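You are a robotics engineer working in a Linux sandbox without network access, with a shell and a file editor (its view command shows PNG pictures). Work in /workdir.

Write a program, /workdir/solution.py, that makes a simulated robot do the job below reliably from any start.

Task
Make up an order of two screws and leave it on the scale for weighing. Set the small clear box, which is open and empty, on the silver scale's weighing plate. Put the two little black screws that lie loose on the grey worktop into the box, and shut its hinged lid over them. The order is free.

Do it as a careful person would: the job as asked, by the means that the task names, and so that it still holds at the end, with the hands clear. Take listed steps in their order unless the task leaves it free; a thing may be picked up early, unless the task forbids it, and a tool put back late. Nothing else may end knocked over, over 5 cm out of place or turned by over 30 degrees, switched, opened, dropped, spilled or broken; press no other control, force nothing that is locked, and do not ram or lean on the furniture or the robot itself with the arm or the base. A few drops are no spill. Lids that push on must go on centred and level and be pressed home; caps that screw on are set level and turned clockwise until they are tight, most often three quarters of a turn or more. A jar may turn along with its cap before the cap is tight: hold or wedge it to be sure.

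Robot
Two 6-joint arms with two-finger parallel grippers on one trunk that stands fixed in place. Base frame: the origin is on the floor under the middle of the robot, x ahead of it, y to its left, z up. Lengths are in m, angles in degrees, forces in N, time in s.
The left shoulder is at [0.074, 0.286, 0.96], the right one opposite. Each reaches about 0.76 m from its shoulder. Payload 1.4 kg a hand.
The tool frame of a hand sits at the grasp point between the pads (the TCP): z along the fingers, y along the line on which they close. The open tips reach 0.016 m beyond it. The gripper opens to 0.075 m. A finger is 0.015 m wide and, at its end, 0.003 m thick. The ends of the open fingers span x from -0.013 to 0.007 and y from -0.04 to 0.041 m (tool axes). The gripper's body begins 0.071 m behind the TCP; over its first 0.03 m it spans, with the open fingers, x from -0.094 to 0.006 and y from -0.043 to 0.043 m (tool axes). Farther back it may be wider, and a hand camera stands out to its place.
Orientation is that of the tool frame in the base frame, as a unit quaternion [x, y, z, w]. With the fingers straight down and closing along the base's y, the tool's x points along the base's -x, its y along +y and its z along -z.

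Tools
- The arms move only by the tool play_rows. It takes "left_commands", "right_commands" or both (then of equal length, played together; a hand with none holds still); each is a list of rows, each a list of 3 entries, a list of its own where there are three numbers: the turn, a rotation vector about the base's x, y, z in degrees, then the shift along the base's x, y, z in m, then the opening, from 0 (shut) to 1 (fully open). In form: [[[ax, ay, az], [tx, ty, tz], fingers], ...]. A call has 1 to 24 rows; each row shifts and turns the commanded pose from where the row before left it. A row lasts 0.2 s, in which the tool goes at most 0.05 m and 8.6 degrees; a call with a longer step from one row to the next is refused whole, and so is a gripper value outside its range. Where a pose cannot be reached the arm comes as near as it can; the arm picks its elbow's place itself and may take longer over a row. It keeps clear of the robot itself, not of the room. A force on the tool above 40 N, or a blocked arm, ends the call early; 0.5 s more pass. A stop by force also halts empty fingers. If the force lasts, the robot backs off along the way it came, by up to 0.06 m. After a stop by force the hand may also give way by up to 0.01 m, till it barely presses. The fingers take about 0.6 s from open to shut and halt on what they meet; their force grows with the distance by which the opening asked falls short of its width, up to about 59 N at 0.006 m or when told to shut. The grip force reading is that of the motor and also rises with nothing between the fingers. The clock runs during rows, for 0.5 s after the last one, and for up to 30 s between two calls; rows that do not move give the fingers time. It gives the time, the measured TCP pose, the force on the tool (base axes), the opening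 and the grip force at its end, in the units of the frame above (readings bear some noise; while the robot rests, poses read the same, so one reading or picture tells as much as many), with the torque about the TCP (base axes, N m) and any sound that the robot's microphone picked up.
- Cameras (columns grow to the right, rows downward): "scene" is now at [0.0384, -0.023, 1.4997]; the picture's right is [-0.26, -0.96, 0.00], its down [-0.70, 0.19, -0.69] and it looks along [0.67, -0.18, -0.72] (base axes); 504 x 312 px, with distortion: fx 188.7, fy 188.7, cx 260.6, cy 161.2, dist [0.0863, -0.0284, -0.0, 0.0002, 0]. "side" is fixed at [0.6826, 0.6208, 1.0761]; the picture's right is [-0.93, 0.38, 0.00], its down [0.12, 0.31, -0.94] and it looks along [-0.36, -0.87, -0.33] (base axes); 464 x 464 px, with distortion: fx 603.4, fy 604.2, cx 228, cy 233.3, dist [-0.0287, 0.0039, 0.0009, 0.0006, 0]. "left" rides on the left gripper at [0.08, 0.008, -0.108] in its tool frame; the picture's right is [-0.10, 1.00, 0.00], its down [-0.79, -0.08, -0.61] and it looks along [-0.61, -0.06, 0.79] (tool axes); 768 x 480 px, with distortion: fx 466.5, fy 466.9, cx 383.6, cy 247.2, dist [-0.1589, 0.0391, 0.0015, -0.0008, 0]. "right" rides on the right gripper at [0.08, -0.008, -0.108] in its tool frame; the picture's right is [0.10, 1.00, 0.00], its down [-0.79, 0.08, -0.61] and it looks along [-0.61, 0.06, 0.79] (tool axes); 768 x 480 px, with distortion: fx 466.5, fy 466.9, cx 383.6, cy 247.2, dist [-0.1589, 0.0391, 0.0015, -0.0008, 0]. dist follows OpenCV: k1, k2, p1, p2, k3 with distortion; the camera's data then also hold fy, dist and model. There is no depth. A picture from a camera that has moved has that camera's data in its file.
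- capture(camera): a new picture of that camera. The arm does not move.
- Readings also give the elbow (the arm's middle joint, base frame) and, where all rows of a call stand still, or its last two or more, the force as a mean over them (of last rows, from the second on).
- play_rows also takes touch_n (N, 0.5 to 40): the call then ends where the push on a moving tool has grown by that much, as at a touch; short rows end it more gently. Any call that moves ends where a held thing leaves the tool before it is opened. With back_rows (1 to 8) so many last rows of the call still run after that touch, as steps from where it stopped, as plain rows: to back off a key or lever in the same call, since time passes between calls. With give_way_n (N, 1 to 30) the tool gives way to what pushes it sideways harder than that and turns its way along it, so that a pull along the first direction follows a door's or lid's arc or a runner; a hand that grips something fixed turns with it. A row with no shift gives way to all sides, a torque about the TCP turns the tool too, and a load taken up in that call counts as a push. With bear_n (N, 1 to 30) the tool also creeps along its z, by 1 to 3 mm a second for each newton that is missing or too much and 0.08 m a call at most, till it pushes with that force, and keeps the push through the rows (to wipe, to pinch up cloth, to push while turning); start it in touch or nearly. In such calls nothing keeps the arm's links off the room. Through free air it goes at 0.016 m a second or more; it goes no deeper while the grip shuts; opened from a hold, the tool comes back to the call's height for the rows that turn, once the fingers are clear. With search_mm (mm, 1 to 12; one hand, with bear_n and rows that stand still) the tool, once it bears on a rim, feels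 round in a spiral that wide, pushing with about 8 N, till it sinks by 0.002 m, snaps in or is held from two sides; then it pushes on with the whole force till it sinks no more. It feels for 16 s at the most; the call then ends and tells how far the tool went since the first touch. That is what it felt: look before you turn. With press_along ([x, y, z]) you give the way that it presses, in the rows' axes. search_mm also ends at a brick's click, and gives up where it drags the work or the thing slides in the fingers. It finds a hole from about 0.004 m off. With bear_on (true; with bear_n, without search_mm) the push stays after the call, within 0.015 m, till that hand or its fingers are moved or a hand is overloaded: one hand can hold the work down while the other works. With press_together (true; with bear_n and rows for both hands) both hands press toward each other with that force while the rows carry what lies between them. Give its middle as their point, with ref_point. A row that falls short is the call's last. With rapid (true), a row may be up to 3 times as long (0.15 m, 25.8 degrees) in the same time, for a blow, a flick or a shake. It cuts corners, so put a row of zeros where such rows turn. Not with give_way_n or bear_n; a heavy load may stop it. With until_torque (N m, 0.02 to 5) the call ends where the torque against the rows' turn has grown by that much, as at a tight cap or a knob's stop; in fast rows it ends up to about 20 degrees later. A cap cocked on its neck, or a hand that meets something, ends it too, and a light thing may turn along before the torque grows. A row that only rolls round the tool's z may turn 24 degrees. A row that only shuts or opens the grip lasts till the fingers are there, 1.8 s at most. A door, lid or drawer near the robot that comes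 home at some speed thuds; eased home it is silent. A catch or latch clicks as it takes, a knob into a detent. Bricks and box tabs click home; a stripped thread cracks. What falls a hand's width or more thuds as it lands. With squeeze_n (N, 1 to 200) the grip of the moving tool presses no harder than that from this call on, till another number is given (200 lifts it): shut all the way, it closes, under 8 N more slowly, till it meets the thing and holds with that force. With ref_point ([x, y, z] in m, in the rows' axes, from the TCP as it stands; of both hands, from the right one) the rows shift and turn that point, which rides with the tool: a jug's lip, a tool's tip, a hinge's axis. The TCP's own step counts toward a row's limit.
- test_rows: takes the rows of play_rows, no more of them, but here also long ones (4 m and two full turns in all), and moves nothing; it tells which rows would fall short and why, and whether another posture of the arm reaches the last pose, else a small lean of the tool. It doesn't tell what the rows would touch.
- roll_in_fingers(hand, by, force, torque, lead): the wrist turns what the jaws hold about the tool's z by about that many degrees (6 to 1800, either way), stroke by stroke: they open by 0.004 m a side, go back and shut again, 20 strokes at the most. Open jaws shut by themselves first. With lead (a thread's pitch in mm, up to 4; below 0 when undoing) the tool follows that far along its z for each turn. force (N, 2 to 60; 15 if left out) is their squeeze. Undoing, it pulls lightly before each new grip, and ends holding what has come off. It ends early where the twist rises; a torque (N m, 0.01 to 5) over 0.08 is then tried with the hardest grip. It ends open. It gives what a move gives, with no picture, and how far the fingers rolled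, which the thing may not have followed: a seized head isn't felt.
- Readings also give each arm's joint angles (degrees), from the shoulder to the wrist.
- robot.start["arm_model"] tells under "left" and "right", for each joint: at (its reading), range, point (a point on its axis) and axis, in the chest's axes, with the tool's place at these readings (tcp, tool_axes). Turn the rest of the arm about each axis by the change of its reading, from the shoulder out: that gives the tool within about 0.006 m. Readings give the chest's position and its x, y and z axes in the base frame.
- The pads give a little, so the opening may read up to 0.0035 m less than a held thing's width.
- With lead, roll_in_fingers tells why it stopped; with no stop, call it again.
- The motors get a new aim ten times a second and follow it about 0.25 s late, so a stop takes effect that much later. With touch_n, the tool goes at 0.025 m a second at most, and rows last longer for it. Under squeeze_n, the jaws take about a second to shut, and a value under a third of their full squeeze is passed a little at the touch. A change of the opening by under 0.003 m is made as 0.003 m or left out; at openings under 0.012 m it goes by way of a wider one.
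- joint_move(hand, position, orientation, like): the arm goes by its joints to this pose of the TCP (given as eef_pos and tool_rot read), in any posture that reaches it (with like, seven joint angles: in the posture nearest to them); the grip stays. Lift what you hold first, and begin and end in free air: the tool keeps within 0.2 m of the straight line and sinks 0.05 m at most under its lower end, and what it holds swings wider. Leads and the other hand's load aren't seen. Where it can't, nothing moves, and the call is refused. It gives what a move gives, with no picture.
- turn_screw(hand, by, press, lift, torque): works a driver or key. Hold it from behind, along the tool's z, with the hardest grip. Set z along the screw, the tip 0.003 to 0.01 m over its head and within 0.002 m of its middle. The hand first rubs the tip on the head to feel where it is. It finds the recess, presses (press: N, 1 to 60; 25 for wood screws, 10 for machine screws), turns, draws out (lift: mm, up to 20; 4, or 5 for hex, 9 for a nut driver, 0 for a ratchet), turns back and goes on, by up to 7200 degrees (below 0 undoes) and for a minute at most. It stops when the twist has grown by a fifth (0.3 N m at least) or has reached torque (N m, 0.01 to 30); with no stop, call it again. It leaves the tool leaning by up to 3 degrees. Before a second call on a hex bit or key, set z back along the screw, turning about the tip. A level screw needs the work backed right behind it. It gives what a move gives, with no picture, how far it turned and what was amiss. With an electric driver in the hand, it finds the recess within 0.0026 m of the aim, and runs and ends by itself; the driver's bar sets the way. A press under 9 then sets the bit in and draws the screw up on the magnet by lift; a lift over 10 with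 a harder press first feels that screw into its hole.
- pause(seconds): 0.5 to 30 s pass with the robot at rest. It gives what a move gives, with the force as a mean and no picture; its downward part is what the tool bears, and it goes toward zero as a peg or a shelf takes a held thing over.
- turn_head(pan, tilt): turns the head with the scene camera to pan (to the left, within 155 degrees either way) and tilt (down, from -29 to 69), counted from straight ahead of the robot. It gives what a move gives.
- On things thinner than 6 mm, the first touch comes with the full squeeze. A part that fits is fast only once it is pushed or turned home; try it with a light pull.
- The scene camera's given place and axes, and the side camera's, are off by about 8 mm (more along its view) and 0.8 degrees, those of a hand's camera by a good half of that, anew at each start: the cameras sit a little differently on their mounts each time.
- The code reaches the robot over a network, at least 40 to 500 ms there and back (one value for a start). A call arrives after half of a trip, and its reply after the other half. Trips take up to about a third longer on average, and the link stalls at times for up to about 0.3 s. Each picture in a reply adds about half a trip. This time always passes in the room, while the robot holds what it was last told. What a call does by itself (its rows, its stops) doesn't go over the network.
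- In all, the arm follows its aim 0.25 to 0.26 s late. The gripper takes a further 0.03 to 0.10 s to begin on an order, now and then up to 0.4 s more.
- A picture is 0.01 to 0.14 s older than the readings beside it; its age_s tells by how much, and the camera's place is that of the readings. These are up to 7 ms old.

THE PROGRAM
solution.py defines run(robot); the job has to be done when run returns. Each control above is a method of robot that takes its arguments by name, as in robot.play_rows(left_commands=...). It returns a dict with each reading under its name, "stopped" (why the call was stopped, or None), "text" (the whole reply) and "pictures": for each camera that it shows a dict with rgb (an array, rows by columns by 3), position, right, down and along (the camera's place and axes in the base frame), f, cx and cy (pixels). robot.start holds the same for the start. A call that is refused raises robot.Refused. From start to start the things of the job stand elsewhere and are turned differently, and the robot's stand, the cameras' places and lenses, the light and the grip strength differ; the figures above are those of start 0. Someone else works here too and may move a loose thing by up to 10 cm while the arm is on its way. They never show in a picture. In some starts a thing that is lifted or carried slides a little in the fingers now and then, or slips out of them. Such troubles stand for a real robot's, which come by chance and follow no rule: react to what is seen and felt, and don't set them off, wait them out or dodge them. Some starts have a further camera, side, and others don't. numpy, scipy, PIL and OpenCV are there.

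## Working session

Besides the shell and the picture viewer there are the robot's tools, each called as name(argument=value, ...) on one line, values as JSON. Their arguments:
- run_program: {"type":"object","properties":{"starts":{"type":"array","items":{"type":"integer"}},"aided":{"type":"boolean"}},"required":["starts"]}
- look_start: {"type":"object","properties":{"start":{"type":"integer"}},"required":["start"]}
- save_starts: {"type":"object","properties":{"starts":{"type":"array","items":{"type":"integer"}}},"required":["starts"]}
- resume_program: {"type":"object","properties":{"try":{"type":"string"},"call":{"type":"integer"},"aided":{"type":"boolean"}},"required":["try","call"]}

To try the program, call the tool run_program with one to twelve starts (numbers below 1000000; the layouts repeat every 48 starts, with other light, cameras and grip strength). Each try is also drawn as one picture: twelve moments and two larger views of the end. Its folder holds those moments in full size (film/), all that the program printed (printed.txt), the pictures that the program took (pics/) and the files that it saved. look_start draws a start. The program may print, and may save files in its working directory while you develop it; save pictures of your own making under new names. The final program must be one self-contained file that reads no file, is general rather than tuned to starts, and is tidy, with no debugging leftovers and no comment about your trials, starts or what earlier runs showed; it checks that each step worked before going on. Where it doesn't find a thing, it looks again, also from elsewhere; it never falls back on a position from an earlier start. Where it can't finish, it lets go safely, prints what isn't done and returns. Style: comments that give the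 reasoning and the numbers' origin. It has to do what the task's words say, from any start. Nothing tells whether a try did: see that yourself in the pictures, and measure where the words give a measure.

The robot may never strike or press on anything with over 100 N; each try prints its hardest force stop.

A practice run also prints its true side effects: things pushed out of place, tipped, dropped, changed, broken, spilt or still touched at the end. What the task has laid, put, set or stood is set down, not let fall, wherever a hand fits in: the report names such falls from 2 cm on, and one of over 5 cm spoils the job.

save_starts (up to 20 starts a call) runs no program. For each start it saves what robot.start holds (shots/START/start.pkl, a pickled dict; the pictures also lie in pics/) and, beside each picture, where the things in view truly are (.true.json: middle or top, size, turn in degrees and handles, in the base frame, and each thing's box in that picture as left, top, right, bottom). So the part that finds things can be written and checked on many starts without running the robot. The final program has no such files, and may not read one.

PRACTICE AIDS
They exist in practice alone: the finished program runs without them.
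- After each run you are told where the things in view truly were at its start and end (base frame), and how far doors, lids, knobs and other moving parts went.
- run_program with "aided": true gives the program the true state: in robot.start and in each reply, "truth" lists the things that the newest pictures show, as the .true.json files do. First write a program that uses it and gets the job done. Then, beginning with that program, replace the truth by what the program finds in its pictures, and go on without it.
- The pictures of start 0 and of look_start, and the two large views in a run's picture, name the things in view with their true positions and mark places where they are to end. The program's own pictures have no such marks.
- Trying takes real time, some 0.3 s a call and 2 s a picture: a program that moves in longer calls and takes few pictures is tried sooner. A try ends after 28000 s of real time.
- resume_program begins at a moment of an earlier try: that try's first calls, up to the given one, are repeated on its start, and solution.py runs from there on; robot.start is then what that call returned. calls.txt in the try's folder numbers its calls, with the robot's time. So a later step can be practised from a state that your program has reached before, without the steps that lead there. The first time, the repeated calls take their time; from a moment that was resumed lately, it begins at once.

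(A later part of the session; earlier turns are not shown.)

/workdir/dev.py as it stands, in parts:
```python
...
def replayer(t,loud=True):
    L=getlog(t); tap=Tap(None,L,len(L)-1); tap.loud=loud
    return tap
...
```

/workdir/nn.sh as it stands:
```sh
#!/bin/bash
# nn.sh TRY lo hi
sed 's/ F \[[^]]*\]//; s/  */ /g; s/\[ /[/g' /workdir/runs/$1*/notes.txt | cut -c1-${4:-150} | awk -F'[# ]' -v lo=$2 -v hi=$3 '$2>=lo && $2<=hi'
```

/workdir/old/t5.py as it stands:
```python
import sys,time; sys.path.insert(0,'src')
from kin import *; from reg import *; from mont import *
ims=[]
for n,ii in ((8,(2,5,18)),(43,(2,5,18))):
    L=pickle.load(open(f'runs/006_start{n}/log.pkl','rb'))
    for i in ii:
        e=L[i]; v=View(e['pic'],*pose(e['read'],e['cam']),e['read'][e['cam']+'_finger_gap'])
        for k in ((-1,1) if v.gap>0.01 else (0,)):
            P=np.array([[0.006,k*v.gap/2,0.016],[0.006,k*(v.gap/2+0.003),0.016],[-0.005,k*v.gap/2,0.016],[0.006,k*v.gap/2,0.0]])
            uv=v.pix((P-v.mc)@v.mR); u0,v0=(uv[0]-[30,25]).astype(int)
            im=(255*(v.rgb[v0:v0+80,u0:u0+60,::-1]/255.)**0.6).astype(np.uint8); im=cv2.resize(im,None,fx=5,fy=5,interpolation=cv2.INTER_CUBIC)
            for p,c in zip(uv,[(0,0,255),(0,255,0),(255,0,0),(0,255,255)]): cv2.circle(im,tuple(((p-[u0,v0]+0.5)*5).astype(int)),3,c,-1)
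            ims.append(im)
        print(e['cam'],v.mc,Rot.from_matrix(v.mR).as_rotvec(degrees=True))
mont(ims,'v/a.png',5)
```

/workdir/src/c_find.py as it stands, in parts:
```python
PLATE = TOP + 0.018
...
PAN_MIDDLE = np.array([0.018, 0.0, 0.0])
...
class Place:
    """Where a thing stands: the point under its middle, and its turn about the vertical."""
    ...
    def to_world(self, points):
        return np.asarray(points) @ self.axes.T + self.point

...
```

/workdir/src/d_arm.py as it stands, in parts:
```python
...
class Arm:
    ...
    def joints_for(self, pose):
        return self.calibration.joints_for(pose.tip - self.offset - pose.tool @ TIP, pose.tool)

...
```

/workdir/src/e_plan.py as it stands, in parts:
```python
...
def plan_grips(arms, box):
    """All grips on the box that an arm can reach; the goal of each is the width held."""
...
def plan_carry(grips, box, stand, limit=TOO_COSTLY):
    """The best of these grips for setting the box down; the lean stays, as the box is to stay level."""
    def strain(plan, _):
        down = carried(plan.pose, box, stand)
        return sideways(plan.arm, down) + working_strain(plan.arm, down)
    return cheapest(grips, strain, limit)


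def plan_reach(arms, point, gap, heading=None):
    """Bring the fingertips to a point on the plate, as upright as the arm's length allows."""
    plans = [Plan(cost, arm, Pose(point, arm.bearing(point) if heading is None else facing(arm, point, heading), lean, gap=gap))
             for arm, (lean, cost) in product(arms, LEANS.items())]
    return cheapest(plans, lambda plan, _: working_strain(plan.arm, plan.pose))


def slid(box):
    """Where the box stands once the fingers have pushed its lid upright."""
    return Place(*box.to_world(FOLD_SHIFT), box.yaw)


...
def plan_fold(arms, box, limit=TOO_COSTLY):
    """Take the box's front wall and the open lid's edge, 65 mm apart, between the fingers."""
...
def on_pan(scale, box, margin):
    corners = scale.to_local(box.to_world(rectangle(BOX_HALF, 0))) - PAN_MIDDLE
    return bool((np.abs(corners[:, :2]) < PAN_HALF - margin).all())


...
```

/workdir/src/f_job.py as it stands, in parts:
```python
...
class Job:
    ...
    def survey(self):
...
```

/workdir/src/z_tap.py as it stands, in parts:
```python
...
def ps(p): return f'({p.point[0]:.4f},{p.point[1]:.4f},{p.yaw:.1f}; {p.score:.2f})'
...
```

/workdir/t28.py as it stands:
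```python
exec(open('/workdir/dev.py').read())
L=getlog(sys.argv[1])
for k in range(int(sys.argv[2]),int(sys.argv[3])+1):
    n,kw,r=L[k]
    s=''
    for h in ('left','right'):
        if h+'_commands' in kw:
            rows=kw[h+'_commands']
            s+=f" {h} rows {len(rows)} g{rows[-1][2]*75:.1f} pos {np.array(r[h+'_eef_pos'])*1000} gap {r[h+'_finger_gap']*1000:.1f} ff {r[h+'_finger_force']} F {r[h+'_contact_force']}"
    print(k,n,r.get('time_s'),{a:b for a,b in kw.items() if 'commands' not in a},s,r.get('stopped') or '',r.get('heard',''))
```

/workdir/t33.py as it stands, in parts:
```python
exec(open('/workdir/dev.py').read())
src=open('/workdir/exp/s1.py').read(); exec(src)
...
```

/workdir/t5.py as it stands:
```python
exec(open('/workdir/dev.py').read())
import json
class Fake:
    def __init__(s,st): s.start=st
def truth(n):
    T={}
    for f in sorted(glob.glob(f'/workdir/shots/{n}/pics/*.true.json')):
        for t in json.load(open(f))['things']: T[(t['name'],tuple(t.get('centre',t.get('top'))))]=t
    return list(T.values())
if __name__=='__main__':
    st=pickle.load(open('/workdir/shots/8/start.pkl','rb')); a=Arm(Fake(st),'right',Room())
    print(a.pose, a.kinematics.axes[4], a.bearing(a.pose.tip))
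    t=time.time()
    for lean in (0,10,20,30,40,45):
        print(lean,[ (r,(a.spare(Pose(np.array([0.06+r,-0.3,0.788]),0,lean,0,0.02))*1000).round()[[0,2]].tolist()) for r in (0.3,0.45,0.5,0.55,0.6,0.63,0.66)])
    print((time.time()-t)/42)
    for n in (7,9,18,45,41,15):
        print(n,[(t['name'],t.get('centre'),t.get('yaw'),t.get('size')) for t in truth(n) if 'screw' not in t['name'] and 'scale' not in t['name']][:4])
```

run_program(starts=[39,189,185,162,186,237], aided=true)

```text
start 39: the program ran to its end; ended at 125 s after 87 calls; force stops 0; side effects: none; picture: runs/051_start39/film.png
truly, at the start (base frame, m): clear screw box middle [0.554, -0.213, 0.785], turned 76.0 degrees; kitchen scale pan top [0.567, -0.04, 0.798], turned -90.0 degrees; motor screw middle [0.445, -0.184, 0.783], turned 130.0 degrees; screw box top [0.554, -0.213, 0.784], turned 76.0 degrees; motor screw middle [0.497, 0.08, 0.783], turned 68.0 degrees; screw box lid middle [0.523, -0.206, 0.8], turned to 150.0 degrees (shut 0.0, open 150.0); kitchen scale tare button middle [0.463, -0.095, 0.799], slid to -0.0 (shut 0.0, open 0.002); kitchen scale middle [0.549, -0.04, 0.789], turned -90.0 degrees
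truly, at the end (base frame, m): clear screw box middle [0.558, -0.047, 0.803], turned 148.0 degrees; kitchen scale pan top [0.567, -0.04, 0.798], turned -90.0 degrees; motor screw middle [0.546, -0.038, 0.805], turned 118.0 degrees; screw box top [0.558, -0.047, 0.802], turned 148.0 degrees; motor screw middle [0.567, -0.047, 0.805], turned 54.0 degrees; screw box lid middle [0.558, -0.047, 0.81], turned to 0.0 degrees (shut 0.0, open 150.0); kitchen scale tare button middle [0.463, -0.095, 0.799], slid to -0.0 (shut 0.0, open 0.002); bench brush middle [0.3, 0.54, 0.764], turned -80.0 degrees; cell tester middle [0.45, 0.52, 0.765], turned -99.0 degrees; steel parts dish middle [0.595, 0.4, 0.767], turned -90.0 degrees; kitchen scale middle [0.549, -0.04, 0.789], turned -90.0 degrees; battery pack middle [0.445, 0.62, 0.764], turned 13.0 degrees; battery tin middle [0.1, 0.62, 0.775], turned -90.0 degrees
truly, parts that move: screw box lid turns from 0 (shut) to 150 (open) degrees: 150 at the start, 0 to 150 on the way, 0 at the end; kitchen scale tare button slides from 0 (shut) to 2 (open) mm: -0 at the start, -0 to -0 on the way, -0 at the end; top drawer slides from 0 (shut) to 365 (open) mm: 0 at the start, 0 to 0 on the way, 0 at the end; top right parts cabinet drawer slides from 0 (shut) to 125 (open) mm: 0 at the start, 0 to 0 on the way, 0 at the end; middle right parts cabinet drawer slides from 0 (shut) to 125 (open) mm: 0 at the start, 0 to 0 on the way, 0 at the end; bottom right parts cabinet drawer slides from 0 (shut) to 125 (open) mm: 0 at the start, 0 to 0 on the way, 0 at the end; middle third parts cabinet drawer slides from 0 (shut) to 125 (open) mm: 0 at the start, 0 to 0 on the way, 0 at the end; top third parts cabinet drawer slides from 0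 (shut) to 125 (open) mm: 0 at the start, 0 to 0 on the way, 0 at the end

start 189: the program ran to its end; ended at 200 s after 109 calls; force stops 2, the hardest at 40 N; side effects: none; picture: runs/051_start189/film.png
truly, at the start (base frame, m): clear screw box middle [0.534, -0.24, 0.785], turned 32.0 degrees; kitchen scale pan top [0.636, -0.057, 0.798], turned -135.0 degrees; motor screw middle [0.369, -0.122, 0.783], turned 6.0 degrees; screw box top [0.534, -0.24, 0.784], turned 32.0 degrees; motor screw middle [0.707, 0.19, 0.783], turned 55.0 degrees; screw box lid middle [0.517, -0.212, 0.8], turned to 150.0 degrees (shut 0.0, open 150.0); kitchen scale tare button middle [0.524, -0.022, 0.799], slid to -0.0 (shut 0.0, open 0.002); top right parts cabinet drawer middle [0.657, -0.283, 1.015], slid to 0.0 (shut 0.0, open 0.125); middle right parts cabinet drawer middle [0.657, -0.283, 0.917], slid to 0.0 (shut 0.0, open 0.125); bottom right parts cabinet drawer middle [0.657, -0.283, 0.82], slid to 0.0 (shut 0.0, open 0.125); top third parts cabinet drawer middle [0.726, -0.215, 1.015], slid to 0.0 (shut 0.0, open 0.125); middle third parts cabinet drawer middle [0.726, -0.215, 0.917], slid to 0.0 (shut 0.0, open 0.125); kitchen scale middle [0.624, -0.044, 0.789], turned -135.0 degrees; small servo middle [0.712, -0.203, 0.806], turned -125.0 degrees; bottom third parts cabinet drawer middle [0.726, -0.215, 0.82], slid to 0.0 (shut 0.0, open 0.125)
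truly, at the end (base frame, m): clear screw box middle [0.608, -0.053, 0.803], turned 151.0 degrees; kitchen scale pan top [0.636, -0.057, 0.798], turned -135.0 degrees; screw box top [0.608, -0.053, 0.802], turned 151.0 degrees; motor screw middle [0.701, 0.191, 0.783], turned 55.0 degrees; screw box lid middle [0.592, -0.081, 0.818], turned to 149.9 degrees (shut 0.0, open 150.0); top right parts cabinet drawer middle [0.657, -0.283, 1.015], slid to 0.0 (shut 0.0, open 0.125); middle right parts cabinet drawer middle [0.657, -0.283, 0.917], slid to 0.0001 (shut 0.0, open 0.125); bottom right parts cabinet drawer middle [0.657, -0.283, 0.82], slid to 0.0 (shut 0.0, open 0.125); kitchen scale tare button middle [0.524, -0.022, 0.799], slid to -0.0 (shut 0.0, open 0.002); top third parts cabinet drawer middle [0.726, -0.215, 1.015], slid to 0.0 (shut 0.0, open 0.125); middle third parts cabinet drawer middle [0.726, -0.215, 0.917], slid to 0.0 (shut 0.0, open 0.125)
truly, parts that move: screw box lid turns from 0 (shut) to 150 (open) degrees: 150 at the start, 149.5 to 150 on the way, 149.9 at the end; kitchen scale tare button slides from 0 (shut) to 2 (open) mm: -0 at the start, -0 to -0 on the way, -0 at the end; top right parts cabinet drawer slides from 0 (shut) to 125 (open) mm: 0 at the start, 0 to 0 on the way, 0 at the end; middle right parts cabinet drawer slides from 0 (shut) to 125 (open) mm: 0 at the start, 0 to 0.1 on the way, 0.1 at the end; bottom right parts cabinet drawer slides from 0 (shut) to 125 (open) mm: 0 at the start, 0 to 0 on the way, 0 at the end; top third parts cabinet drawer slides from 0 (shut) to 125 (open) mm: 0 at the start, 0 to 0 on the way, 0 at the end; middle third parts cabinet drawer slides from 0 (shut) to 125 (open) mm: 0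 at the start, 0 to 0 on the way, 0 at the end; bottom third parts cabinet drawer slides from 0 (shut) to 125 (open) mm: 0 at the start, 0 to 0 on the way, 0 at the end
#55 stopped in row 8 (left hand): the force on the tool passed its limit a
#63 stopped in row 6 (left hand): the force on the tool passed its limit a
Stopped, as the box is out of reach. Not done: put both screws in; shut the lid.

start 185: the program ran to its end; ended at 199 s after 99 calls; force stops 0; side effects: none; picture: runs/051_start185/film.png
truly, at the start (base frame, m): clear screw box middle [0.584, -0.135, 0.785], turned -162.0 degrees; kitchen scale pan top [0.595, 0.06, 0.798], turned -90.0 degrees; motor screw middle [0.397, -0.161, 0.783], turned 75.0 degrees; screw box top [0.584, -0.135, 0.784], turned -162.0 degrees; motor screw middle [0.632, 0.248, 0.783], turned 170.0 degrees; screw box lid middle [0.594, -0.166, 0.8], turned to 150.0 degrees (shut 0.0, open 150.0); kitchen scale tare button middle [0.491, 0.005, 0.799], slid to -0.0 (shut 0.0, open 0.002); kitchen scale middle [0.577, 0.06, 0.789], turned -90.0 degrees; top drawer middle [0.561, 0.06, 0.668], slid to 0.0 (shut 0.0, open 0.365); top second parts cabinet drawer middle [0.765, 0.108, 1.015], slid to 0.0 (shut 0.0, open 0.125)
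truly, at the end (base frame, m): clear screw box middle [0.586, 0.037, 0.803], turned -139.0 degrees; kitchen scale pan top [0.595, 0.06, 0.798], turned -90.0 degrees; motor screw middle [0.574, 0.03, 0.805], turned 124.0 degrees; screw box top [0.586, 0.037, 0.802], turned -139.0 degrees; motor screw middle [0.587, 0.048, 0.805], turned 157.0 degrees; screw box lid middle [0.586, 0.037, 0.81], turned to -0.0 degrees (shut 0.0, open 150.0); kitchen scale tare button middle [0.491, 0.005, 0.799], slid to -0.0 (shut 0.0, open 0.002); kitchen scale middle [0.577, 0.06, 0.789], turned -90.0 degrees; bench brush middle [0.3, 0.64, 0.764], turned -80.0 degrees; cell tester middle [0.45, 0.62, 0.765], turned -99.0 degrees; steel parts dish middle [0.595, 0.5, 0.767], turned -90.0 degrees
truly, parts that move: screw box lid turns from 0 (shut) to 150 (open) degrees: 150 at the start, 0 to 150 on the way, -0 at the end; kitchen scale tare button slides from 0 (shut) to 2 (open) mm: -0 at the start, -0 to -0 on the way, -0 at the end; top drawer slides from 0 (shut) to 365 (open) mm: 0 at the start, 0 to 0 on the way, 0 at the end; top second parts cabinet drawer slides from 0 (shut) to 125 (open) mm: 0 at the start, 0 to 0 on the way, 0 at the end; top right parts cabinet drawer slides from 0 (shut) to 125 (open) mm: 0 at the start, 0 to 0 on the way, 0 at the end; middle right parts cabinet drawer slides from 0 (shut) to 125 (open) mm: 0 at the start, 0 to 0 on the way, 0 at the end; bottom right parts cabinet drawer slides from 0 (shut) to 125 (open) mm: 0 at the start, 0 to 0 on the way, 0 at the end; middle third parts cabinet drawer slides from 0 (shut) to 125 (open) mm: 0 at the start, 0 to 0 on the way, 0 at the end
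#70 stopped in row 1 (left hand): the held thing left the tool; the comman

start 162: the program ran to its end; ended at 141 s after 90 calls; force stops 0; side effects: none; picture: runs/051_start162/film.png
truly, at the start (base frame, m): clear screw box middle [0.536, -0.184, 0.785], turned 41.0 degrees; kitchen scale pan top [0.617, 0.082, 0.798], turned -135.0 degrees; motor screw middle [0.451, 0.088, 0.783], turned 51.0 degrees; screw box top [0.536, -0.184, 0.784], turned 41.0 degrees; motor screw middle [0.644, 0.242, 0.783], turned 110.0 degrees; screw box lid middle [0.515, -0.159, 0.8], turned to 150.0 degrees (shut 0.0, open 150.0); kitchen scale tare button middle [0.504, 0.117, 0.799], slid to -0.0 (shut 0.0, open 0.002); top right parts cabinet drawer middle [0.657, -0.213, 1.015], slid to 0.0 (shut 0.0, open 0.125); middle right parts cabinet drawer middle [0.657, -0.213, 0.917], slid to 0.0 (shut 0.0, open 0.125); bottom right parts cabinet drawer middle [0.657, -0.213, 0.82], slid to 0.0 (shut 0.0, open 0.125); kitchen scale middle [0.604, 0.095, 0.789], turned -135.0 degrees; top third parts cabinet drawer middle [0.726, -0.144, 1.015], slid to 0.0 (shut 0.0, open 0.125); middle third parts cabinet drawer middle [0.726, -0.144, 0.917], slid to 0.0 (shut 0.0, open 0.125); small servo middle [0.712, -0.132, 0.806], turned -125.0 degrees; bottom third parts cabinet drawer middle [0.726, -0.144, 0.82], slid to 0.0 (shut 0.0, open 0.125)
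truly, at the end (base frame, m): clear screw box middle [0.604, 0.077, 0.803], turned 148.0 degrees; kitchen scale pan top [0.617, 0.082, 0.798], turned -135.0 degrees; motor screw middle [0.597, 0.088, 0.805], turned 58.0 degrees; screw box top [0.604, 0.077, 0.802], turned 148.0 degrees; motor screw middle [0.615, 0.077, 0.805], turned 66.0 degrees; screw box lid middle [0.604, 0.077, 0.81], turned to 0.0 degrees (shut 0.0, open 150.0); kitchen scale tare button middle [0.504, 0.117, 0.799], slid to -0.0 (shut 0.0, open 0.002); top right parts cabinet drawer middle [0.657, -0.213, 1.015], slid to 0.0 (shut 0.0, open 0.125); middle right parts cabinet drawer middle [0.657, -0.213, 0.917], slid to 0.0 (shut 0.0, open 0.125); motor screw middle [0.638, -0.194, 0.795], turned -115.0 degrees; bottom right parts cabinet drawer middle [0.657, -0.213, 0.82], slid to 0.0 (shut 0.0, open 0.125); motor screw middle [0.656, -0.211, 0.795], turned -115.0 degrees; kitchen scale middle [0.604, 0.095, 0.789], turned -135.0 degrees
truly, parts that move: screw box lid turns from 0 (shut) to 150 (open) degrees: 150 at the start, 0 to 150 on the way, 0 at the end; kitchen scale tare button slides from 0 (shut) to 2 (open) mm: -0 at the start, -0 to -0 on the way, -0 at the end; top right parts cabinet drawer slides from 0 (shut) to 125 (open) mm: 0 at the start, 0 to 0 on the way, 0 at the end; middle right parts cabinet drawer slides from 0 (shut) to 125 (open) mm: 0 at the start, 0 to 0 on the way, 0 at the end; bottom right parts cabinet drawer slides from 0 (shut) to 125 (open) mm: 0 at the start, 0 to 0 on the way, 0 at the end; top third parts cabinet drawer slides from 0 (shut) to 125 (open) mm: 0 at the start, 0 to 0 on the way, 0 at the end; middle third parts cabinet drawer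 slides from 0 (shut) to 125 (open) mm: 0 at the start, 0 to 0 on the way, 0 at the end; bottom third parts cabinet drawer slides from 0 (shut) to 125 (open) mm: 0 at the start, 0 to 0 on the way, 0 at the end

start 186: the program ran to its end; ended at 126 s after 88 calls; force stops 0; side effects: none; picture: runs/051_start186/film.png
truly, at the start (base frame, m): clear screw box middle [0.595, -0.181, 0.785], turned 32.0 degrees; kitchen scale pan top [0.526, 0.01, 0.798], turned -90.0 degrees; motor screw middle [0.489, -0.237, 0.783], turned 180.0 degrees; screw box top [0.595, -0.181, 0.784], turned 32.0 degrees; motor screw middle [0.407, 0.243, 0.783], turned 89.0 degrees; screw box lid middle [0.578, -0.154, 0.8], turned to 150.0 degrees (shut 0.0, open 150.0); kitchen scale tare button middle [0.422, -0.045, 0.799], slid to -0.0 (shut 0.0, open 0.002); kitchen scale middle [0.508, 0.01, 0.789], turned -90.0 degrees; top drawer middle [0.511, 0.01, 0.668], slid to 0.0 (shut 0.0, open 0.365); top right parts cabinet drawer middle [0.715, -0.136, 1.015], slid to 0.0 (shut 0.0, open 0.125); middle right parts cabinet drawer middle [0.715, -0.136, 0.917], slid to 0.0 (shut 0.0, open 0.125); motor screw middle [0.688, 0.155, 0.892], turned -70.0 degrees; top third parts cabinet drawer middle [0.715, -0.039, 1.015], slid to 0.0 (shut 0.0, open 0.125)
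truly, at the end (base frame, m): clear screw box middle [0.515, 0.026, 0.803], turned 32.0 degrees; kitchen scale pan top [0.526, 0.01, 0.798], turned -90.0 degrees; motor screw middle [0.529, 0.025, 0.805], turned 146.0 degrees; screw box top [0.515, 0.026, 0.802], turned 32.0 degrees; motor screw middle [0.51, 0.012, 0.805], turned 55.0 degrees; screw box lid middle [0.515, 0.025, 0.81], turned to -0.0 degrees (shut 0.0, open 150.0); kitchen scale tare button middle [0.422, -0.045, 0.799], slid to -0.0 (shut 0.0, open 0.002); bench brush middle [0.25, 0.59, 0.764], turned -80.0 degrees; cell tester middle [0.4, 0.57, 0.765], turned -99.0 degrees; steel parts dish middle [0.545, 0.45, 0.767], turned -90.0 degrees; kitchen scale middle [0.508, 0.01, 0.789], turned -90.0 degrees; aa battery middle [0.523, 0.588, 0.757], turned 8.0 degrees; aa battery middle [0.5, 0.616, 0.757], turned -18.0 degrees; battery pack middle [0.395, 0.67, 0.764], turned 13.0 degrees
truly, parts that move: screw box lid turns from 0 (shut) to 150 (open) degrees: 150 at the start, 0 to 150 on the way, -0 at the end; kitchen scale tare button slides from 0 (shut) to 2 (open) mm: -0 at the start, -0 to -0 on the way, -0 at the end; top drawer slides from 0 (shut) to 365 (open) mm: 0 at the start, 0 to 0 on the way, 0 at the end; top right parts cabinet drawer slides from 0 (shut) to 125 (open) mm: 0 at the start, 0 to 0 on the way, 0 at the end; middle right parts cabinet drawer slides from 0 (shut) to 125 (open) mm: 0 at the start, 0 to 0 on the way, 0 at the end; top third parts cabinet drawer slides from 0 (shut) to 125 (open) mm: 0 at the start, 0 to 0 on the way, 0 at the end; bottom right parts cabinet drawer slides from 0 (shut) to 125 (open) mm: 0 at the start, 0 to 0 on the way, 0 at the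 end; middle third parts cabinet drawer slides from 0 (shut) to 125 (open) mm: 0 at the start, 0 to 0 on the way, 0 at the end

start 237: the program ran to its end; ended at 229 s after 130 calls; force stops 1, the hardest at 40 N; side effects: none; picture: runs/051_start237/film.png
truly, at the start (base frame, m): clear screw box middle [0.534, -0.24, 0.785], turned 32.0 degrees; kitchen scale pan top [0.636, -0.057, 0.798], turned -135.0 degrees; motor screw middle [0.369, -0.122, 0.783], turned 6.0 degrees; screw box top [0.534, -0.24, 0.784], turned 32.0 degrees; screw box lid middle [0.517, -0.212, 0.8], turned to 150.0 degrees (shut 0.0, open 150.0); top right parts cabinet drawer middle [0.657, -0.283, 1.015], slid to 0.0 (shut 0.0, open 0.125); kitchen scale tare button middle [0.524, -0.022, 0.799], slid to -0.0 (shut 0.0, open 0.002); middle right parts cabinet drawer middle [0.657, -0.283, 0.917], slid to 0.0 (shut 0.0, open 0.125); bottom right parts cabinet drawer middle [0.657, -0.283, 0.82], slid to 0.0 (shut 0.0, open 0.125); top third parts cabinet drawer middle [0.726, -0.215, 1.015], slid to 0.0 (shut 0.0, open 0.125); middle third parts cabinet drawer middle [0.726, -0.215, 0.917], slid to 0.0 (shut 0.0, open 0.125); kitchen scale middle [0.624, -0.044, 0.789], turned -135.0 degrees; small servo middle [0.712, -0.203, 0.806], turned -125.0 degrees; bottom third parts cabinet drawer middle [0.726, -0.215, 0.82], slid to 0.0 (shut 0.0, open 0.125)
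truly, at the end (base frame, m): clear screw box middle [0.612, -0.05, 0.803], turned 151.0 degrees; kitchen scale pan top [0.636, -0.057, 0.798], turned -135.0 degrees; motor screw middle [0.6, -0.044, 0.805], turned -78.0 degrees; screw box top [0.612, -0.05, 0.802], turned 151.0 degrees; motor screw middle [0.705, 0.19, 0.783], turned 54.0 degrees; screw box lid middle [0.596, -0.079, 0.818], turned to 150.0 degrees (shut 0.0, open 150.0); top right parts cabinet drawer middle [0.657, -0.283, 1.015], slid to 0.0 (shut 0.0, open 0.125); middle right parts cabinet drawer middle [0.657, -0.283, 0.917], slid to 0.0 (shut 0.0, open 0.125); kitchen scale tare button middle [0.524, -0.022, 0.799], slid to -0.0 (shut 0.0, open 0.002); bottom right parts cabinet drawer middle [0.657, -0.283, 0.82], slid to 0.0 (shut 0.0, open 0.125)
truly, parts that move: screw box lid turns from 0 (shut) to 150 (open) degrees: 150 at the start, 150 to 150 on the way, 150 at the end; top right parts cabinet drawer slides from 0 (shut) to 125 (open) mm: 0 at the start, 0 to 0 on the way, 0 at the end; kitchen scale tare button slides from 0 (shut) to 2 (open) mm: -0 at the start, -0 to -0 on the way, -0 at the end; middle right parts cabinet drawer slides from 0 (shut) to 125 (open) mm: 0 at the start, 0 to 0 on the way, 0 at the end; bottom right parts cabinet drawer slides from 0 (shut) to 125 (open) mm: 0 at the start, 0 to 0 on the way, 0 at the end; top third parts cabinet drawer slides from 0 (shut) to 125 (open) mm: 0 at the start, 0 to 0 on the way, 0 at the end; middle third parts cabinet drawer slides from 0 (shut) to 125 (open) mm: 0 at the start, 0 to 0 on the way, 0 at the end; bottom third parts cabinet drawer slides from 0 (shut) to 125 (open) mm: 0 at the start, 0 to 0 on the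 way, 0 at the end
#74 stopped in row 8 (left hand): the force on the tool passed its limit a
#91 the fingers fall short of the screw, and would push it away
Stopped, as the box is out of reach. Not done: put both screws in; shut the lid.
```

```bash
cd /workdir && ./nn.sh 051_start189 15 120 190 | sed 's/ | lid.*//' | grep -v spot_box; python3 t28.py 051_start189 46 70
```

```text
#15 [716, 764, 838, 920, 440, 1028] scale (0.6307,-0.0583,-47.6; 0.48) cab (0.4069,-0.4364,-46.8; 0.00) box (0.5371,-0.2511,30.0; 0.72) scr (0.3752,-0.1288,5.0; 0.98) (0.7215,0.1746,50.0; 0.
#15 stand (0.6177,-0.0648,150.0; 0.00) carry <7.3 right [532. -242. 783.] h-60 l40 b0 0.062> 
#17 look r 155 [0.8 -0.3 -0.8] box [0.534, -0.24, 0.785] y32 t0 | scr [0.369, -0.122, 0.783] y6 | scr [0.707, 0.19, 0.783] y55
#17 box (0.5371,-0.2514,31.2; 0.47) 150.0 
#19 look r 143 [0.4 0.9 -1. ] box [0.534, -0.24, 0.785] y32 t0 | scr [0.369, -0.122, 0.783] y6 | scr [0.707, 0.19, 0.783] y55
#19 box (0.5357,-0.2502,29.9; 0.44) 150.0 
#20 down [1.1 0.8 -0.5] gap 0.0747 0.1 
#21 shut [6. 1.3 0.8] gap 0.0618 11.2 
#24 look r 51 [0.4 -0.9 -0.2] box [0.61, -0.054, 0.819] y152 t1 | scr [0.369, -0.122, 0.783] y6 | scr [0.707, 0.19, 0.783] y55
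#24 over pan [0.1 -2.1 15.4] gap 0.0618 11.3 
#25 down [0.3 0.5 0.3] gap 0.0618 10.8 
#29 look r 104 [0.2 -0.5 -0.9] box [0.61, -0.053, 0.803] y151 t0 | scr [0.369, -0.122, 0.783] y6 | scr [0.707, 0.19, 0.783] y55
#29 box (0.6190,-0.0656,150.3; 0.66) 150.0 
#29 screw (0.3752,-0.1288,5.0; 0.98) <1.2 right [376. -134. 780.] h95 l5 b0 True> <1.2 right [376. -134. 780.] h95 l5 b0 True> local [180.6 175.5 -18. ] 
#31 look r 162 [0.6 -3.1 -0.5] box [0.61, -0.053, 0.803] y151 t0 | scr [0.369, -0.122, 0.783] y6 | scr [0.707, 0.19, 0.783] y55
#31 seen (0.3755,-0.1298,10.0; 0.89) 
#33 hop [-0.2 -0.8 1.3] 
#34 look r 93 [1.4 -3.4 -0.3] box [0.61, -0.053, 0.803] y151 t0 | scr [0.369, -0.122, 0.783] y6 | scr [0.707, 0.19, 0.783] y55
#34 miss [-0.1 -2.1 1.5] 
#35 pinch [378.5 -135.9 781.6] gap 0.0099 40.6 
#35 shut [2.5 -0.2 1.6] gap 0.0099 40.6 
#38 look r 96 [0.4 -0.9 -1. ] box [0.61, -0.053, 0.803] y151 t0 | scr [0.707, 0.19, 0.783] y55
#38 box (0.6188,-0.0643,149.4; 0.74) 150.0 
#38 inside 
#42 in [-0.8 0.5 0.5] gap 0.0105 6.5 
#46 look r 142 [-0.1 -1.2 -1.9] box [0.608, -0.053, 0.803] y151 t0 | scr [0.6, -0.048, 0.805] y-81 | scr [0.707, 0.19, 0.783] y55
#46 box (0.6172,-0.0657,149.0; 0.77) 150.0 
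#46 inside (0.6085,-0.0606,80.0; 0.83) 
#46 screw (0.7215,0.1746,50.0; 0.98) <17.1 left [723. 174. 780.] h-20 l45 b0 True> <17.1 left [723. 174. 780.] h-20 l45 b0 True> local [34.5 -259.7 -18. ] 
#49 look l 114 [-0.9 0.2 -0.2] box [0.608, -0.053, 0.803] y151 t0 | scr [0.6, -0.048, 0.805] y-81 | scr [0.707, 0.19, 0.783] y55
#49 seen (0.7198,0.1757,60.0; 0.95) 
#52 hop [2.3 -0. 0.9] 
#53 hop [-0.4 1.7 0.7] 
#54 look l 51 [-4.1 -0.5 0.6] box [0.608, -0.053, 0.803] y151 t0 | scr [0.6, -0.048, 0.805] y-81 | scr [0.707, 0.19, 0.783] y55
#54 miss [-2.4 0. 1.5] 
#55 !! stopped in row 8 (left hand): the force on the tool passed its limit at 40 N (the readings are from after the stop); the commanded pose is now the measured one
#55 SETBACK stopped in row 8 (left hand): the force on the tool passed its limit at 40 N (the readings are from after the stop); the commanded pose is now the measured one box [0.608, -0.053
#57 screw (0.7190,0.1759,70.0; 0.97) <9.8 left [720. 176. 780.] h-15 l45 b0 True> <9.8 left [720. 176. 780.] h-15 l45 b0 True> local [37.3 -259.5 -18. ] 
#60 look l 107 [-0.9 0.2 -0.2] box [0.608, -0.053, 0.803] y151 t0 | scr [0.6, -0.048, 0.805] y-81 | scr [0.707, 0.19, 0.783] y55
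#60 seen (0.7207,0.1746,70.0; 0.95) 
#63 !! stopped in row 6 (left hand): the force on the tool passed its limit at 40 N (the readings are from after the stop); the commanded pose is now the measured one
#63 SETBACK stopped in row 6 (left hand): the force on the tool passed its limit at 40 N (the readings are from after the stop); the commanded pose is now the measured one box [0.608, -0.053
#71 screw (0.7207,0.1746,70.0; 0.95) <8.6 left [722. 174. 780.] h-15 l45 b0 True> <8.6 left [722. 174. 780.] h-15 l45 b0 True> local [35.2 -259.3 -18. ] 
#74 look l 101 [-1.5 -1.2 -0.1] box [0.608, -0.053, 0.803] y151 t0 | scr [0.6, -0.048, 0.805] y-81 | scr [0.707, 0.19, 0.783] y55
#74 seen (0.7206,0.1749,75.0; 0.92) 
#77 hop [-0. -0.3 1.7] 
#78 look l 42 [-4. 0.5 -0.3] box [0.608, -0.053, 0.803] y151 t0 | scr [0.6, -0.048, 0.805] y-81 | scr [0.707, 0.19, 0.783] y55
#78 miss [-1.2 0.5 1.5] 
#79 hop [-1.7 -0.3 1.5] 
#80 hop [-1.1 -0.8 1.1] 
#81 hop [-0.2 0.6 1.5] 
#82 look l 45 [-5.7 0.9 -0.3] box [0.608, -0.053, 0.803] y151 t0 | scr [0.6, -0.048, 0.805] y-81 | scr [0.707, 0.19, 0.783] y55
#82 miss [-2. 0.7 1.5] 
#83 hop [-0.2 -0.3 0.5] 
#84 look l 42 [-5.7 2.1 0.7] box [0.608, -0.053, 0.803] y151 t0 | scr [0.6, -0.048, 0.805] y-81 | scr [0.707, 0.19, 0.783] y55
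#84 miss [-0.8 0.7 1.5] 
#85 pinch [720.2 175.9 776.3] gap 0.0108 5.6 
#85 shut [-0.3 0.8 -3.7] gap 0.0108 5.6 
46 capture None {'camera': 'right'}   
47 play_rows 77.5 {}  right rows 20 g15.5 pos [ 288.7 -295.8  976.1] gap 15.6 ff 0.0 F [3.9, 0.8, 1.7]  
48 play_rows 82.7 {}  left rows 23 g24.0 pos [682.6 199.7 809.2] gap 24.3 ff 0.1 F [7.5, -1.5, -0.9]  
49 capture None {'camera': 'left'}   
50 play_rows 85.4 {}  left rows 8 g24.0 pos [700.4 192.4 794.4] gap 24.3 ff 0.0 F [-12.9, 1.3, 1.3]  
51 pause 87.5 {'seconds': 1.5}   
52 play_rows 89.9 {}  left rows 9 g24.0 pos [708.2 190.4 786.1] gap 24.3 ff 0.1 F [4.7, -0.6, 2.5]  
53 play_rows 91.6 {}  left rows 6 g24.0 pos [706.  192.9 785.9] gap 24.6 ff 0.0 F [-12.0, 1.1, 1.8]  
54 capture None {'camera': 'left'}   
55 play_rows 94.1 {}  left rows 8 g24.0 pos [710.8 190.6 786.9] gap 24.3 ff 0.0 F [-8.3, 1.3, 0.9] stopped in row 8 (left hand): the force on the tool passed its limit at 40 N (the readings are from after the stop); the commanded pose is now the measured one 
56 play_rows 96.7 {}  left rows 10 g24.0 pos [710.1 191.6 843.3] gap 24.3 ff 0.0 F [3.6, -0.5, -3.2]  
57 pause 98.7 {'seconds': 1.5}   
58 play_rows 103.1 {}  left rows 18 g24.0 pos [682.6 195.5 813.5] gap 24.3 ff 0.1 F [-7.5, 1.3, 0.4]  
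59 pause 105.2 {'seconds': 1.5}   
60 capture None {'camera': 'left'}   
61 play_rows 108.0 {}  left rows 8 g24.0 pos [700.8 190.7 790.7] gap 24.3 ff 0.0 F [-5.7, 1.4, 0.9]  
62 pause 110.0 {'seconds': 1.5}   
63 play_rows 111.8 {}  left rows 6 g24.0 pos [711.7 189.  783.7] gap 24.3 ff 0.2 F [11.1, -0.5, -0.9] stopped in row 6 (left hand): the force on the tool passed its limit at 40 N (the readings are from after the stop); the commanded pose is now the measured one 
64 play_rows 114.4 {}  left rows 10 g24.0 pos [701.9 190.9 826.6] gap 24.3 ff 0.0 F [1.5, -0.5, -3.6]  
65 pause 116.4 {'seconds': 1.5}   
66 play_rows 117.9 {}  left rows 4 g24.0 pos [705.7 189.5 834.9] gap 24.3 ff 0.1 F [4.5, -0.2, -4.2]  
67 play_rows 119.0 {}  left rows 3 g24.0 pos [709.9 191.4 847. ] gap 24.3 ff 0.1 F [-3.2, 0.8, -0.1]  
68 play_rows 120.2 {}  left rows 3 g24.0 pos [707.1 189.3 840.6] gap 24.3 ff 0.1 F [-3.7, 0.3, 0.8]  
69 pause 122.3 {'seconds': 1.5}   
70 play_rows 123.5 {}  left rows 3 g24.0 pos [707.9 191.4 839.9] gap 24.3 ff 0.0 F [4.4, -0.7, -0.5]  
```

```bash
cd /workdir && ./nn.sh 051_start237 48 130 190 | sed 's/ | lid.*//; s/box \[.* t0 | //' | grep -v spot_box; python3 t28.py 051_start237 68 78
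```

```text
#52 look r 193 [-1.2 0.4 0. ] scr [0.369, -0.122, 0.783] y6 | scr [0.707, 0.19, 0.783] y55
#52 box (0.6221,-0.0655,150.6; 0.82) 150.0 
#52 screw (0.3745,-0.1299,5.0; 0.98) <1.2 right [375. -135. 780.] h95 l5 b0 True> <1.2 right [375. -135. 780.] h95 l5 b0 True> local [184.2 177.5 -18. ] 
#54 look r 153 [-1. -3.8 -0.6] scr [0.369, -0.122, 0.783] y6 | scr [0.707, 0.19, 0.783] y55
#54 seen (0.3754,-0.1315,20.0; 0.88) 
#56 hop [0.2 1.7 1.3] 
#57 look r 101 [-0.1 -4.2 -0.1] scr [0.369, -0.122, 0.783] y6 | scr [0.707, 0.19, 0.783] y55
#57 miss [-0.6 0.2 1.8] 
#58 pinch [378.4 -136.4 781.5] gap 0.0104 41.3 
#58 shut [2. 0.2 1.5] gap 0.0104 41.3 
#62 look r 111 [-0.4 -0.6 1.3] scr [0.604, -0.043, 0.828] y-78 | scr [0.707, 0.19, 0.783] y55
#62 box (0.6220,-0.0648,150.0; 0.72) 150.0 
#62 inside 
#64 in [-1.5 1.1 -0.5] gap 0.0108 7.5 
#68 look r 173 [-1.2 -0.5 -0.7] scr [0.6, -0.044, 0.805] y-78 | scr [0.707, 0.19, 0.783] y55
#68 box (0.6200,-0.0640,148.7; 0.74) 150.0 
#68 inside (0.6094,-0.0573,-70.0; 0.89) 
#68 screw (0.7211,0.1737,55.0; 0.97) <12.2 left [723. 173. 780.] h-20 l45 b0 True> <12.2 left [723. 173. 780.] h-20 l45 b0 True> local [37.2 -255.6 -18. ] 
#71 look l 98 [-0.8 0.7 0.9] scr [0.6, -0.044, 0.805] y-78 | scr [0.707, 0.19, 0.783] y55
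#71 seen (0.7205,0.1741,65.0; 0.95) 
#74 !! stopped in row 8 (left hand): the force on the tool passed its limit at 40 N (the readings are from after the stop); the commanded pose is now the measured one
#74 SETBACK stopped in row 8 (left hand): the force on the tool passed its limit at 40 N (the readings are from after the stop); the commanded pose is now the measured one box [0.612, -0.05,
#76 screw (0.7205,0.1741,65.0; 0.95) <8.9 left [722. 174. 780.] h-20 l45 b0 True> <8.9 left [722. 174. 780.] h-20 l45 b0 True> local [37.9 -255.6 -18. ] 
#79 look l 93 [-1.5 -1.2 0.6] scr [0.6, -0.044, 0.805] y-78 | scr [0.707, 0.19, 0.783] y55
#79 seen (0.7197,0.1744,65.0; 0.95) 
#82 hop [1.1 0.1 1.3] 
#83 hop [-0.1 0.4 1.3] 
#84 look l 42 [-3.1 0.9 0.9] scr [0.6, -0.044, 0.805] y-78 | scr [0.707, 0.19, 0.783] y55
#84 miss [-2.5 1.9 1.7] 
#85 hop [6.7 3.3 7.2] 
#86 hop [-2.9 0.2 1.6] 
#87 hop [-1.5 -0.2 1.7] 
#88 hop [-0.2 -0.3 1.7] 
#89 look l 38 [0. 0. 0.] scr [0.6, -0.044, 0.805] y-78 | scr [0.707, 0.19, 0.783] y55
#89 miss [3.2 -0.1 0.8] 
#90 hop [-0.3 1.3 0.9] 
#91 look l 43 [-2.5 -0.3 0.9] scr [0.6, -0.044, 0.805] y-78 | scr [0.707, 0.19, 0.783] y55
#91 miss [-3.1 0.2 1.8] 
#91 SETBACK the fingers fall short of the screw, and would push it away scr [0.6, -0.044, 0.805] y-78 | scr [0.707, 0.19, 0.783] y55
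#97 screw (0.7197,0.1744,65.0; 0.95) <9.7 left [721. 174. 780.] h-15 l45 b0 True> <9.7 left [721. 174. 780.] h-15 l45 b0 True> local [38.7 -255.5 -18. ] 
#100 look l 90 [-1. 0.5 0.9] scr [0.6, -0.044, 0.805] y-78 | scr [0.707, 0.19, 0.783] y55
#100 seen (0.7200,0.1741,70.0; 0.94) 
#103 hop [-0. 0.7 2.5] 
#104 look l 55 [-2.9 1.1 0.2] scr [0.6, -0.044, 0.805] y-78 | scr [0.707, 0.19, 0.783] y55
#104 miss [-1.5 0.6 1.8] 
#105 hop [1.6 0.1 1.4] 
#106 hop [1.3 0.3 1.2] 
#107 hop [-0.5 0.5 1.6] 
#108 look l 51 [-2.4 0.7 0.4] scr [0.6, -0.044, 0.805] y-78 | scr [0.707, 0.19, 0.783] y55
#108 miss [0.3 0.3 1.8] 
#109 pinch [723.8 171.9 780.6] gap 0.0104 40.2 
#109 shut [3.1 -2.1 0.6] gap 0.0104 40.2 
68 capture None {'camera': 'right'}   
69 play_rows 112.5 {}  right rows 20 g15.8 pos [ 285.7 -294.3  973.5] gap 16.0 ff 0.1 F [4.7, 0.1, 1.2]  
70 play_rows 117.7 {}  left rows 23 g24.0 pos [681.6 198.2 808.7] gap 24.0 ff 0.0 F [-2.3, 0.5, 1.9]  
71 capture None {'camera': 'left'}   
72 play_rows 120.6 {}  left rows 8 g24.0 pos [702.3 189.7 793.4] gap 24.0 ff 0.0 F [-0.9, 0.2, 1.6]  
73 pause 122.7 {'seconds': 1.5}   
74 play_rows 124.8 {}  left rows 8 g24.0 pos [710.9 188.3 786.5] gap 24.0 ff 0.0 F [5.5, 0.0, 0.3] stopped in row 8 (left hand): the force on the tool passed its limit at 40 N (the readings are from after the stop); the commanded pose is now the measured one 
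75 play_rows 127.4 {}  left rows 10 g24.0 pos [708.3 188.4 851. ] gap 24.0 ff 0.0 F [-4.1, 0.8, 1.1]  
76 pause 129.6 {'seconds': 1.5}   
77 play_rows 133.8 {}  left rows 16 g24.0 pos [675.4 197.4 805.2] gap 24.0 ff 0.0 F [-15.3, 1.8, 0.3]  
78 pause 135.9 {'seconds': 1.5}   
```

```bash
cd /workdir && cat t6.py; cat > t34.py <<'E'
exec(open('/workdir/dev.py').read())
tap=replayer(sys.argv[1],False); j=Job(tap); j.survey()
room=j.room; sc=room.scale; print(ps(sc),ps(room.box))
R,Lf=j.arms
for x in (0,-0.012,-0.022,-0.03,-0.038):
  for y in (-0.028,-0.014,0,0.014,0.028):
    p=sc.to_world(PAN_MIDDLE+[x,y,0.006])
    c=[plan_reach([a],p,0.016) for a in j.arms]
    best=[]
    grips=plan_grips(j.arms,room.box)
    for yaw in range(0,360,15):
        st=Place(p[0],p[1],PLATE,yaw)
        if on_pan(sc,st,0.008) and on_pan(sc,slid(st),0.008):
            best.append((round(plan_carry(grips,room.box,st).cost+min(plan_fold(j.arms,st).cost,7),1),yaw,round(plan_fold(j.arms,st).cost,1)))
    print(x,y,[round(k.cost,1) for k in c], c[1].arm and Lf.joints_for(c[1].pose).round(), sorted(best)[:3])
E
python3 t34.py 051_start189
```

```text
exec(open('/workdir/t5.py').read().split("if __name__")[0])
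def layout(n):
    T=truth(n); g=lambda k:[t for t in T if t['name']==k]
    sc=g('kitchen scale')[0]; scale=Place(*sc['centre'][:2],PLATE,sc['yaw']+90)
    b=g('clear screw box')[0]; box=Place(*b['centre'][:2],TOP,b['yaw'])
    scr=[Place(*t['centre'][:2],TOP,t['yaw']) for t in g('motor screw') if t['centre'][2]<0.79]
    inw=scale.axes[:,0]; d=max(scale.point@inw+0.115,box.point@inw+0.045)
    if abs(scale.yaw)<1: d=min(x for x in (0.645,0.695,0.745) if x>=d)
    for t in T:
        if 'cabinet drawer' in t['name']: d=np.array(t['centre'])[:2]@inw[:2]-0.07
        if t['name']=='top drawer' and abs(scale.yaw)<1: d=t['centre'][0]+0.134
    d={18:0.545,45:0.595,7:0.745}.get(n,d)
    return scale,box,scr,Place(*(inw*d)[:2],TOP,scale.yaw)
if __name__=='__main__':
  for n in (map(int,sys.argv[1:]) if sys.argv[1:] else range(48)):
    st=pickle.load(open(f'/workdir/shots/{n}/start.pkl','rb')); room=Room(); arms=[Arm(Fake(st),h,room) for h in('right','left')]
    room.scale,box,scr,room.cabinet=layout(n); t=time.time(); room.box=box
    S=plan_stand(arms,room.scale,box); dt=time.time()-t
    if S.goal is None: print(n,'NO STAND'); continue
    C=plan_carry(plan_grips(arms,box),box,S.goal); F=plan_fold(arms,S.goal); D=[plan_reach([a],S.goal.point,0.013) for a in arms]
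    f=lambda P:f"{P.arm.name[0]} h{P.pose.heading:.0f} l{P.pose.lean} c{P.cost:.1f}" if P.arm else 'NONE'
    out=f"{n} {dt:.0f}s off{((room.scale.to_local(S.goal.point)-PAN_MIDDLE)[:2]*1000).round().astype(int)} y{S.goal.yaw:.0f} carry {f(C)} {'L' if C.goal>0.01 else ''} fold {f(F)} drop {[p.pose and p.pose.lean for p in D]}"
    room.box=S.goal
    for s in scr:
        P=plan_screw(arms,s,0,S.goal); out+=f" | {f(P)}"+(f" a{wrap(P.pose.heading-s.yaw+90*P.goal,180):.0f} {'' if P.goal else 'ACROSS'}" if P.arm else '')
    print(out,flush=True)
(0.6307,-0.0583,-47.6; 0.48) (0.5371,-0.2511,30.0; 0.72)
0 -0.028 [0.4, 25] None [(np.float64(11.9), 135, 25), (np.float64(12.1), 45, 25), (np.float64(26.6), 345, np.float64(1.6))]
0 -0.014 [0.6, 25] None [(np.float64(10.6), 90, 25), (np.float64(10.6), 105, 25), (np.float64(10.7), 75, 25)]
0 0 [0.9, 25] None [(np.float64(10.6), 90, 25), (np.float64(10.6), 105, 25), (np.float64(10.7), 75, 25)]
0 0.014 [1.1, 25] None [(np.float64(10.6), 90, 25), (np.float64(10.6), 105, 25), (np.float64(10.7), 75, 25)]
0 0.028 [1.6, 25] None [(np.float64(10.6), 90, 25), (np.float64(10.6), 105, 25), (np.float64(10.9), 120, 25)]
-0.012 -0.028 [0.4, 4.2] [33. 75. 31. 32. 89. -0.] [(np.float64(11.9), 135, 25), (np.float64(12.0), 45, 25), (np.float64(26.2), 225, np.float64(1.2))]
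-0.012 -0.014 [0.4, 13.1] [32. 78. 25. 35. 89. -0.] [(np.float64(10.6), 90, 25), (np.float64(10.6), 105, 25), (np.float64(10.6), 120, 25)]
-0.012 0 [0.9, 25] None [(np.float64(10.6), 90, 25), (np.float64(10.6), 105, 25), (np.float64(10.6), 120, 25)]
-0.012 0.014 [0.9, 25] None [(np.float64(10.6), 90, 25), (np.float64(10.6), 105, 25), (np.float64(10.6), 120, 25)]
-0.012 0.028 [1.6, 25] None [(np.float64(10.6), 90, 25), (np.float64(10.6), 105, 25), (np.float64(10.6), 120, 25)]
-0.022 -0.028 [0.4, 2.0] [33. 69. 42. 27. 89. -0.] [(np.float64(11.9), 45, 25), (np.float64(11.9), 135, 25), (np.float64(25.8), 225, np.float64(0.8))]
-0.022 -0.014 [0.4, 2.5] [32. 71. 39. 28. 89. -0.] [(np.float64(9.8), 150, np.float64(2.5)), (np.float64(10.6), 120, 25), (np.float64(10.9), 60, 25)]
-0.022 0 [0.9, 3.3] [31. 73. 35. 30. 89. -0.] [(np.float64(10.1), 150, np.float64(3.0)), (np.float64(10.6), 120, 25), (np.float64(10.9), 60, 25)]
-0.022 0.014 [0.9, 5.3] [30. 76. 30. 33. 89. -0.] [(np.float64(10.6), 120, 25), (np.float64(11.9), 135, 25), (np.float64(12.1), 60, 25)]
-0.022 0.028 [1.6, 25] None [(np.float64(10.6), 120, 25), (np.float64(11.9), 135, 25), (np.float64(16.8), 150, 25)]
-0.03 -0.028 [0.4, 1.6] [33. 66. 49. 23. 89. -0.] [(np.float64(10.7), 135, 25), (np.float64(11.9), 45, 25), (np.float64(25.8), 225, np.float64(0.8))]
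-0.03 -0.014 [0.4, 1.7] [32. 67. 46. 25. 89. -0.] [(np.float64(10.7), 135, 25), (np.float64(25.6), 210, np.float64(0.6)), (np.float64(26.1), 195, np.float64(1.1))]
-0.03 0 [0.9, 2.0] [30. 69. 43. 26. 89. -0.] [(np.float64(10.7), 135, 25), (np.float64(26.0), 210, np.float64(1.0)), (np.float64(26.2), 195, np.float64(1.2))]
-0.03 0.014 [0.9, 2.5] [29. 71. 39. 28. 89. -0.] [(np.float64(10.7), 135, 25), (np.float64(26.1), 210, np.float64(1.1)), (np.float64(26.7), 225, np.float64(1.7))]
-0.03 0.028 [1.4, 3.4] [28. 73. 35. 30. 89. -0.] [(np.float64(11.1), 135, 25), (np.float64(26.5), 210, np.float64(1.5)), (np.float64(27.0), 225, np.float64(2.0))]
-0.038 -0.028 [0.4, 1.6] [33. 63. 54. 21. 89. -0.] [(np.float64(25.8), 225, np.float64(0.8))]
-0.038 -0.014 [0.4, 1.6] [31. 65. 52. 22. 89. -0.] [(np.float64(25.6), 210, np.float64(0.6)), (np.float64(25.9), 225, np.float64(0.9))]
-0.038 0 [0.7, 1.6] [30. 66. 49. 23. 89. -0.] [(np.float64(25.8), 210, np.float64(0.8)), (np.float64(26.2), 225, np.float64(1.2))]
-0.038 0.014 [0.9, 1.7] [29. 67. 46. 25. 89. -0.] [(np.float64(26.1), 210, np.float64(1.1)), (np.float64(26.4), 225, np.float64(1.4))]
-0.038 0.028 [1.2, 2.0] [28. 69. 43. 26. 89. -0.] [(np.float64(26.3), 210, np.float64(1.3)), (np.float64(26.9), 225, np.float64(1.9))]
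```

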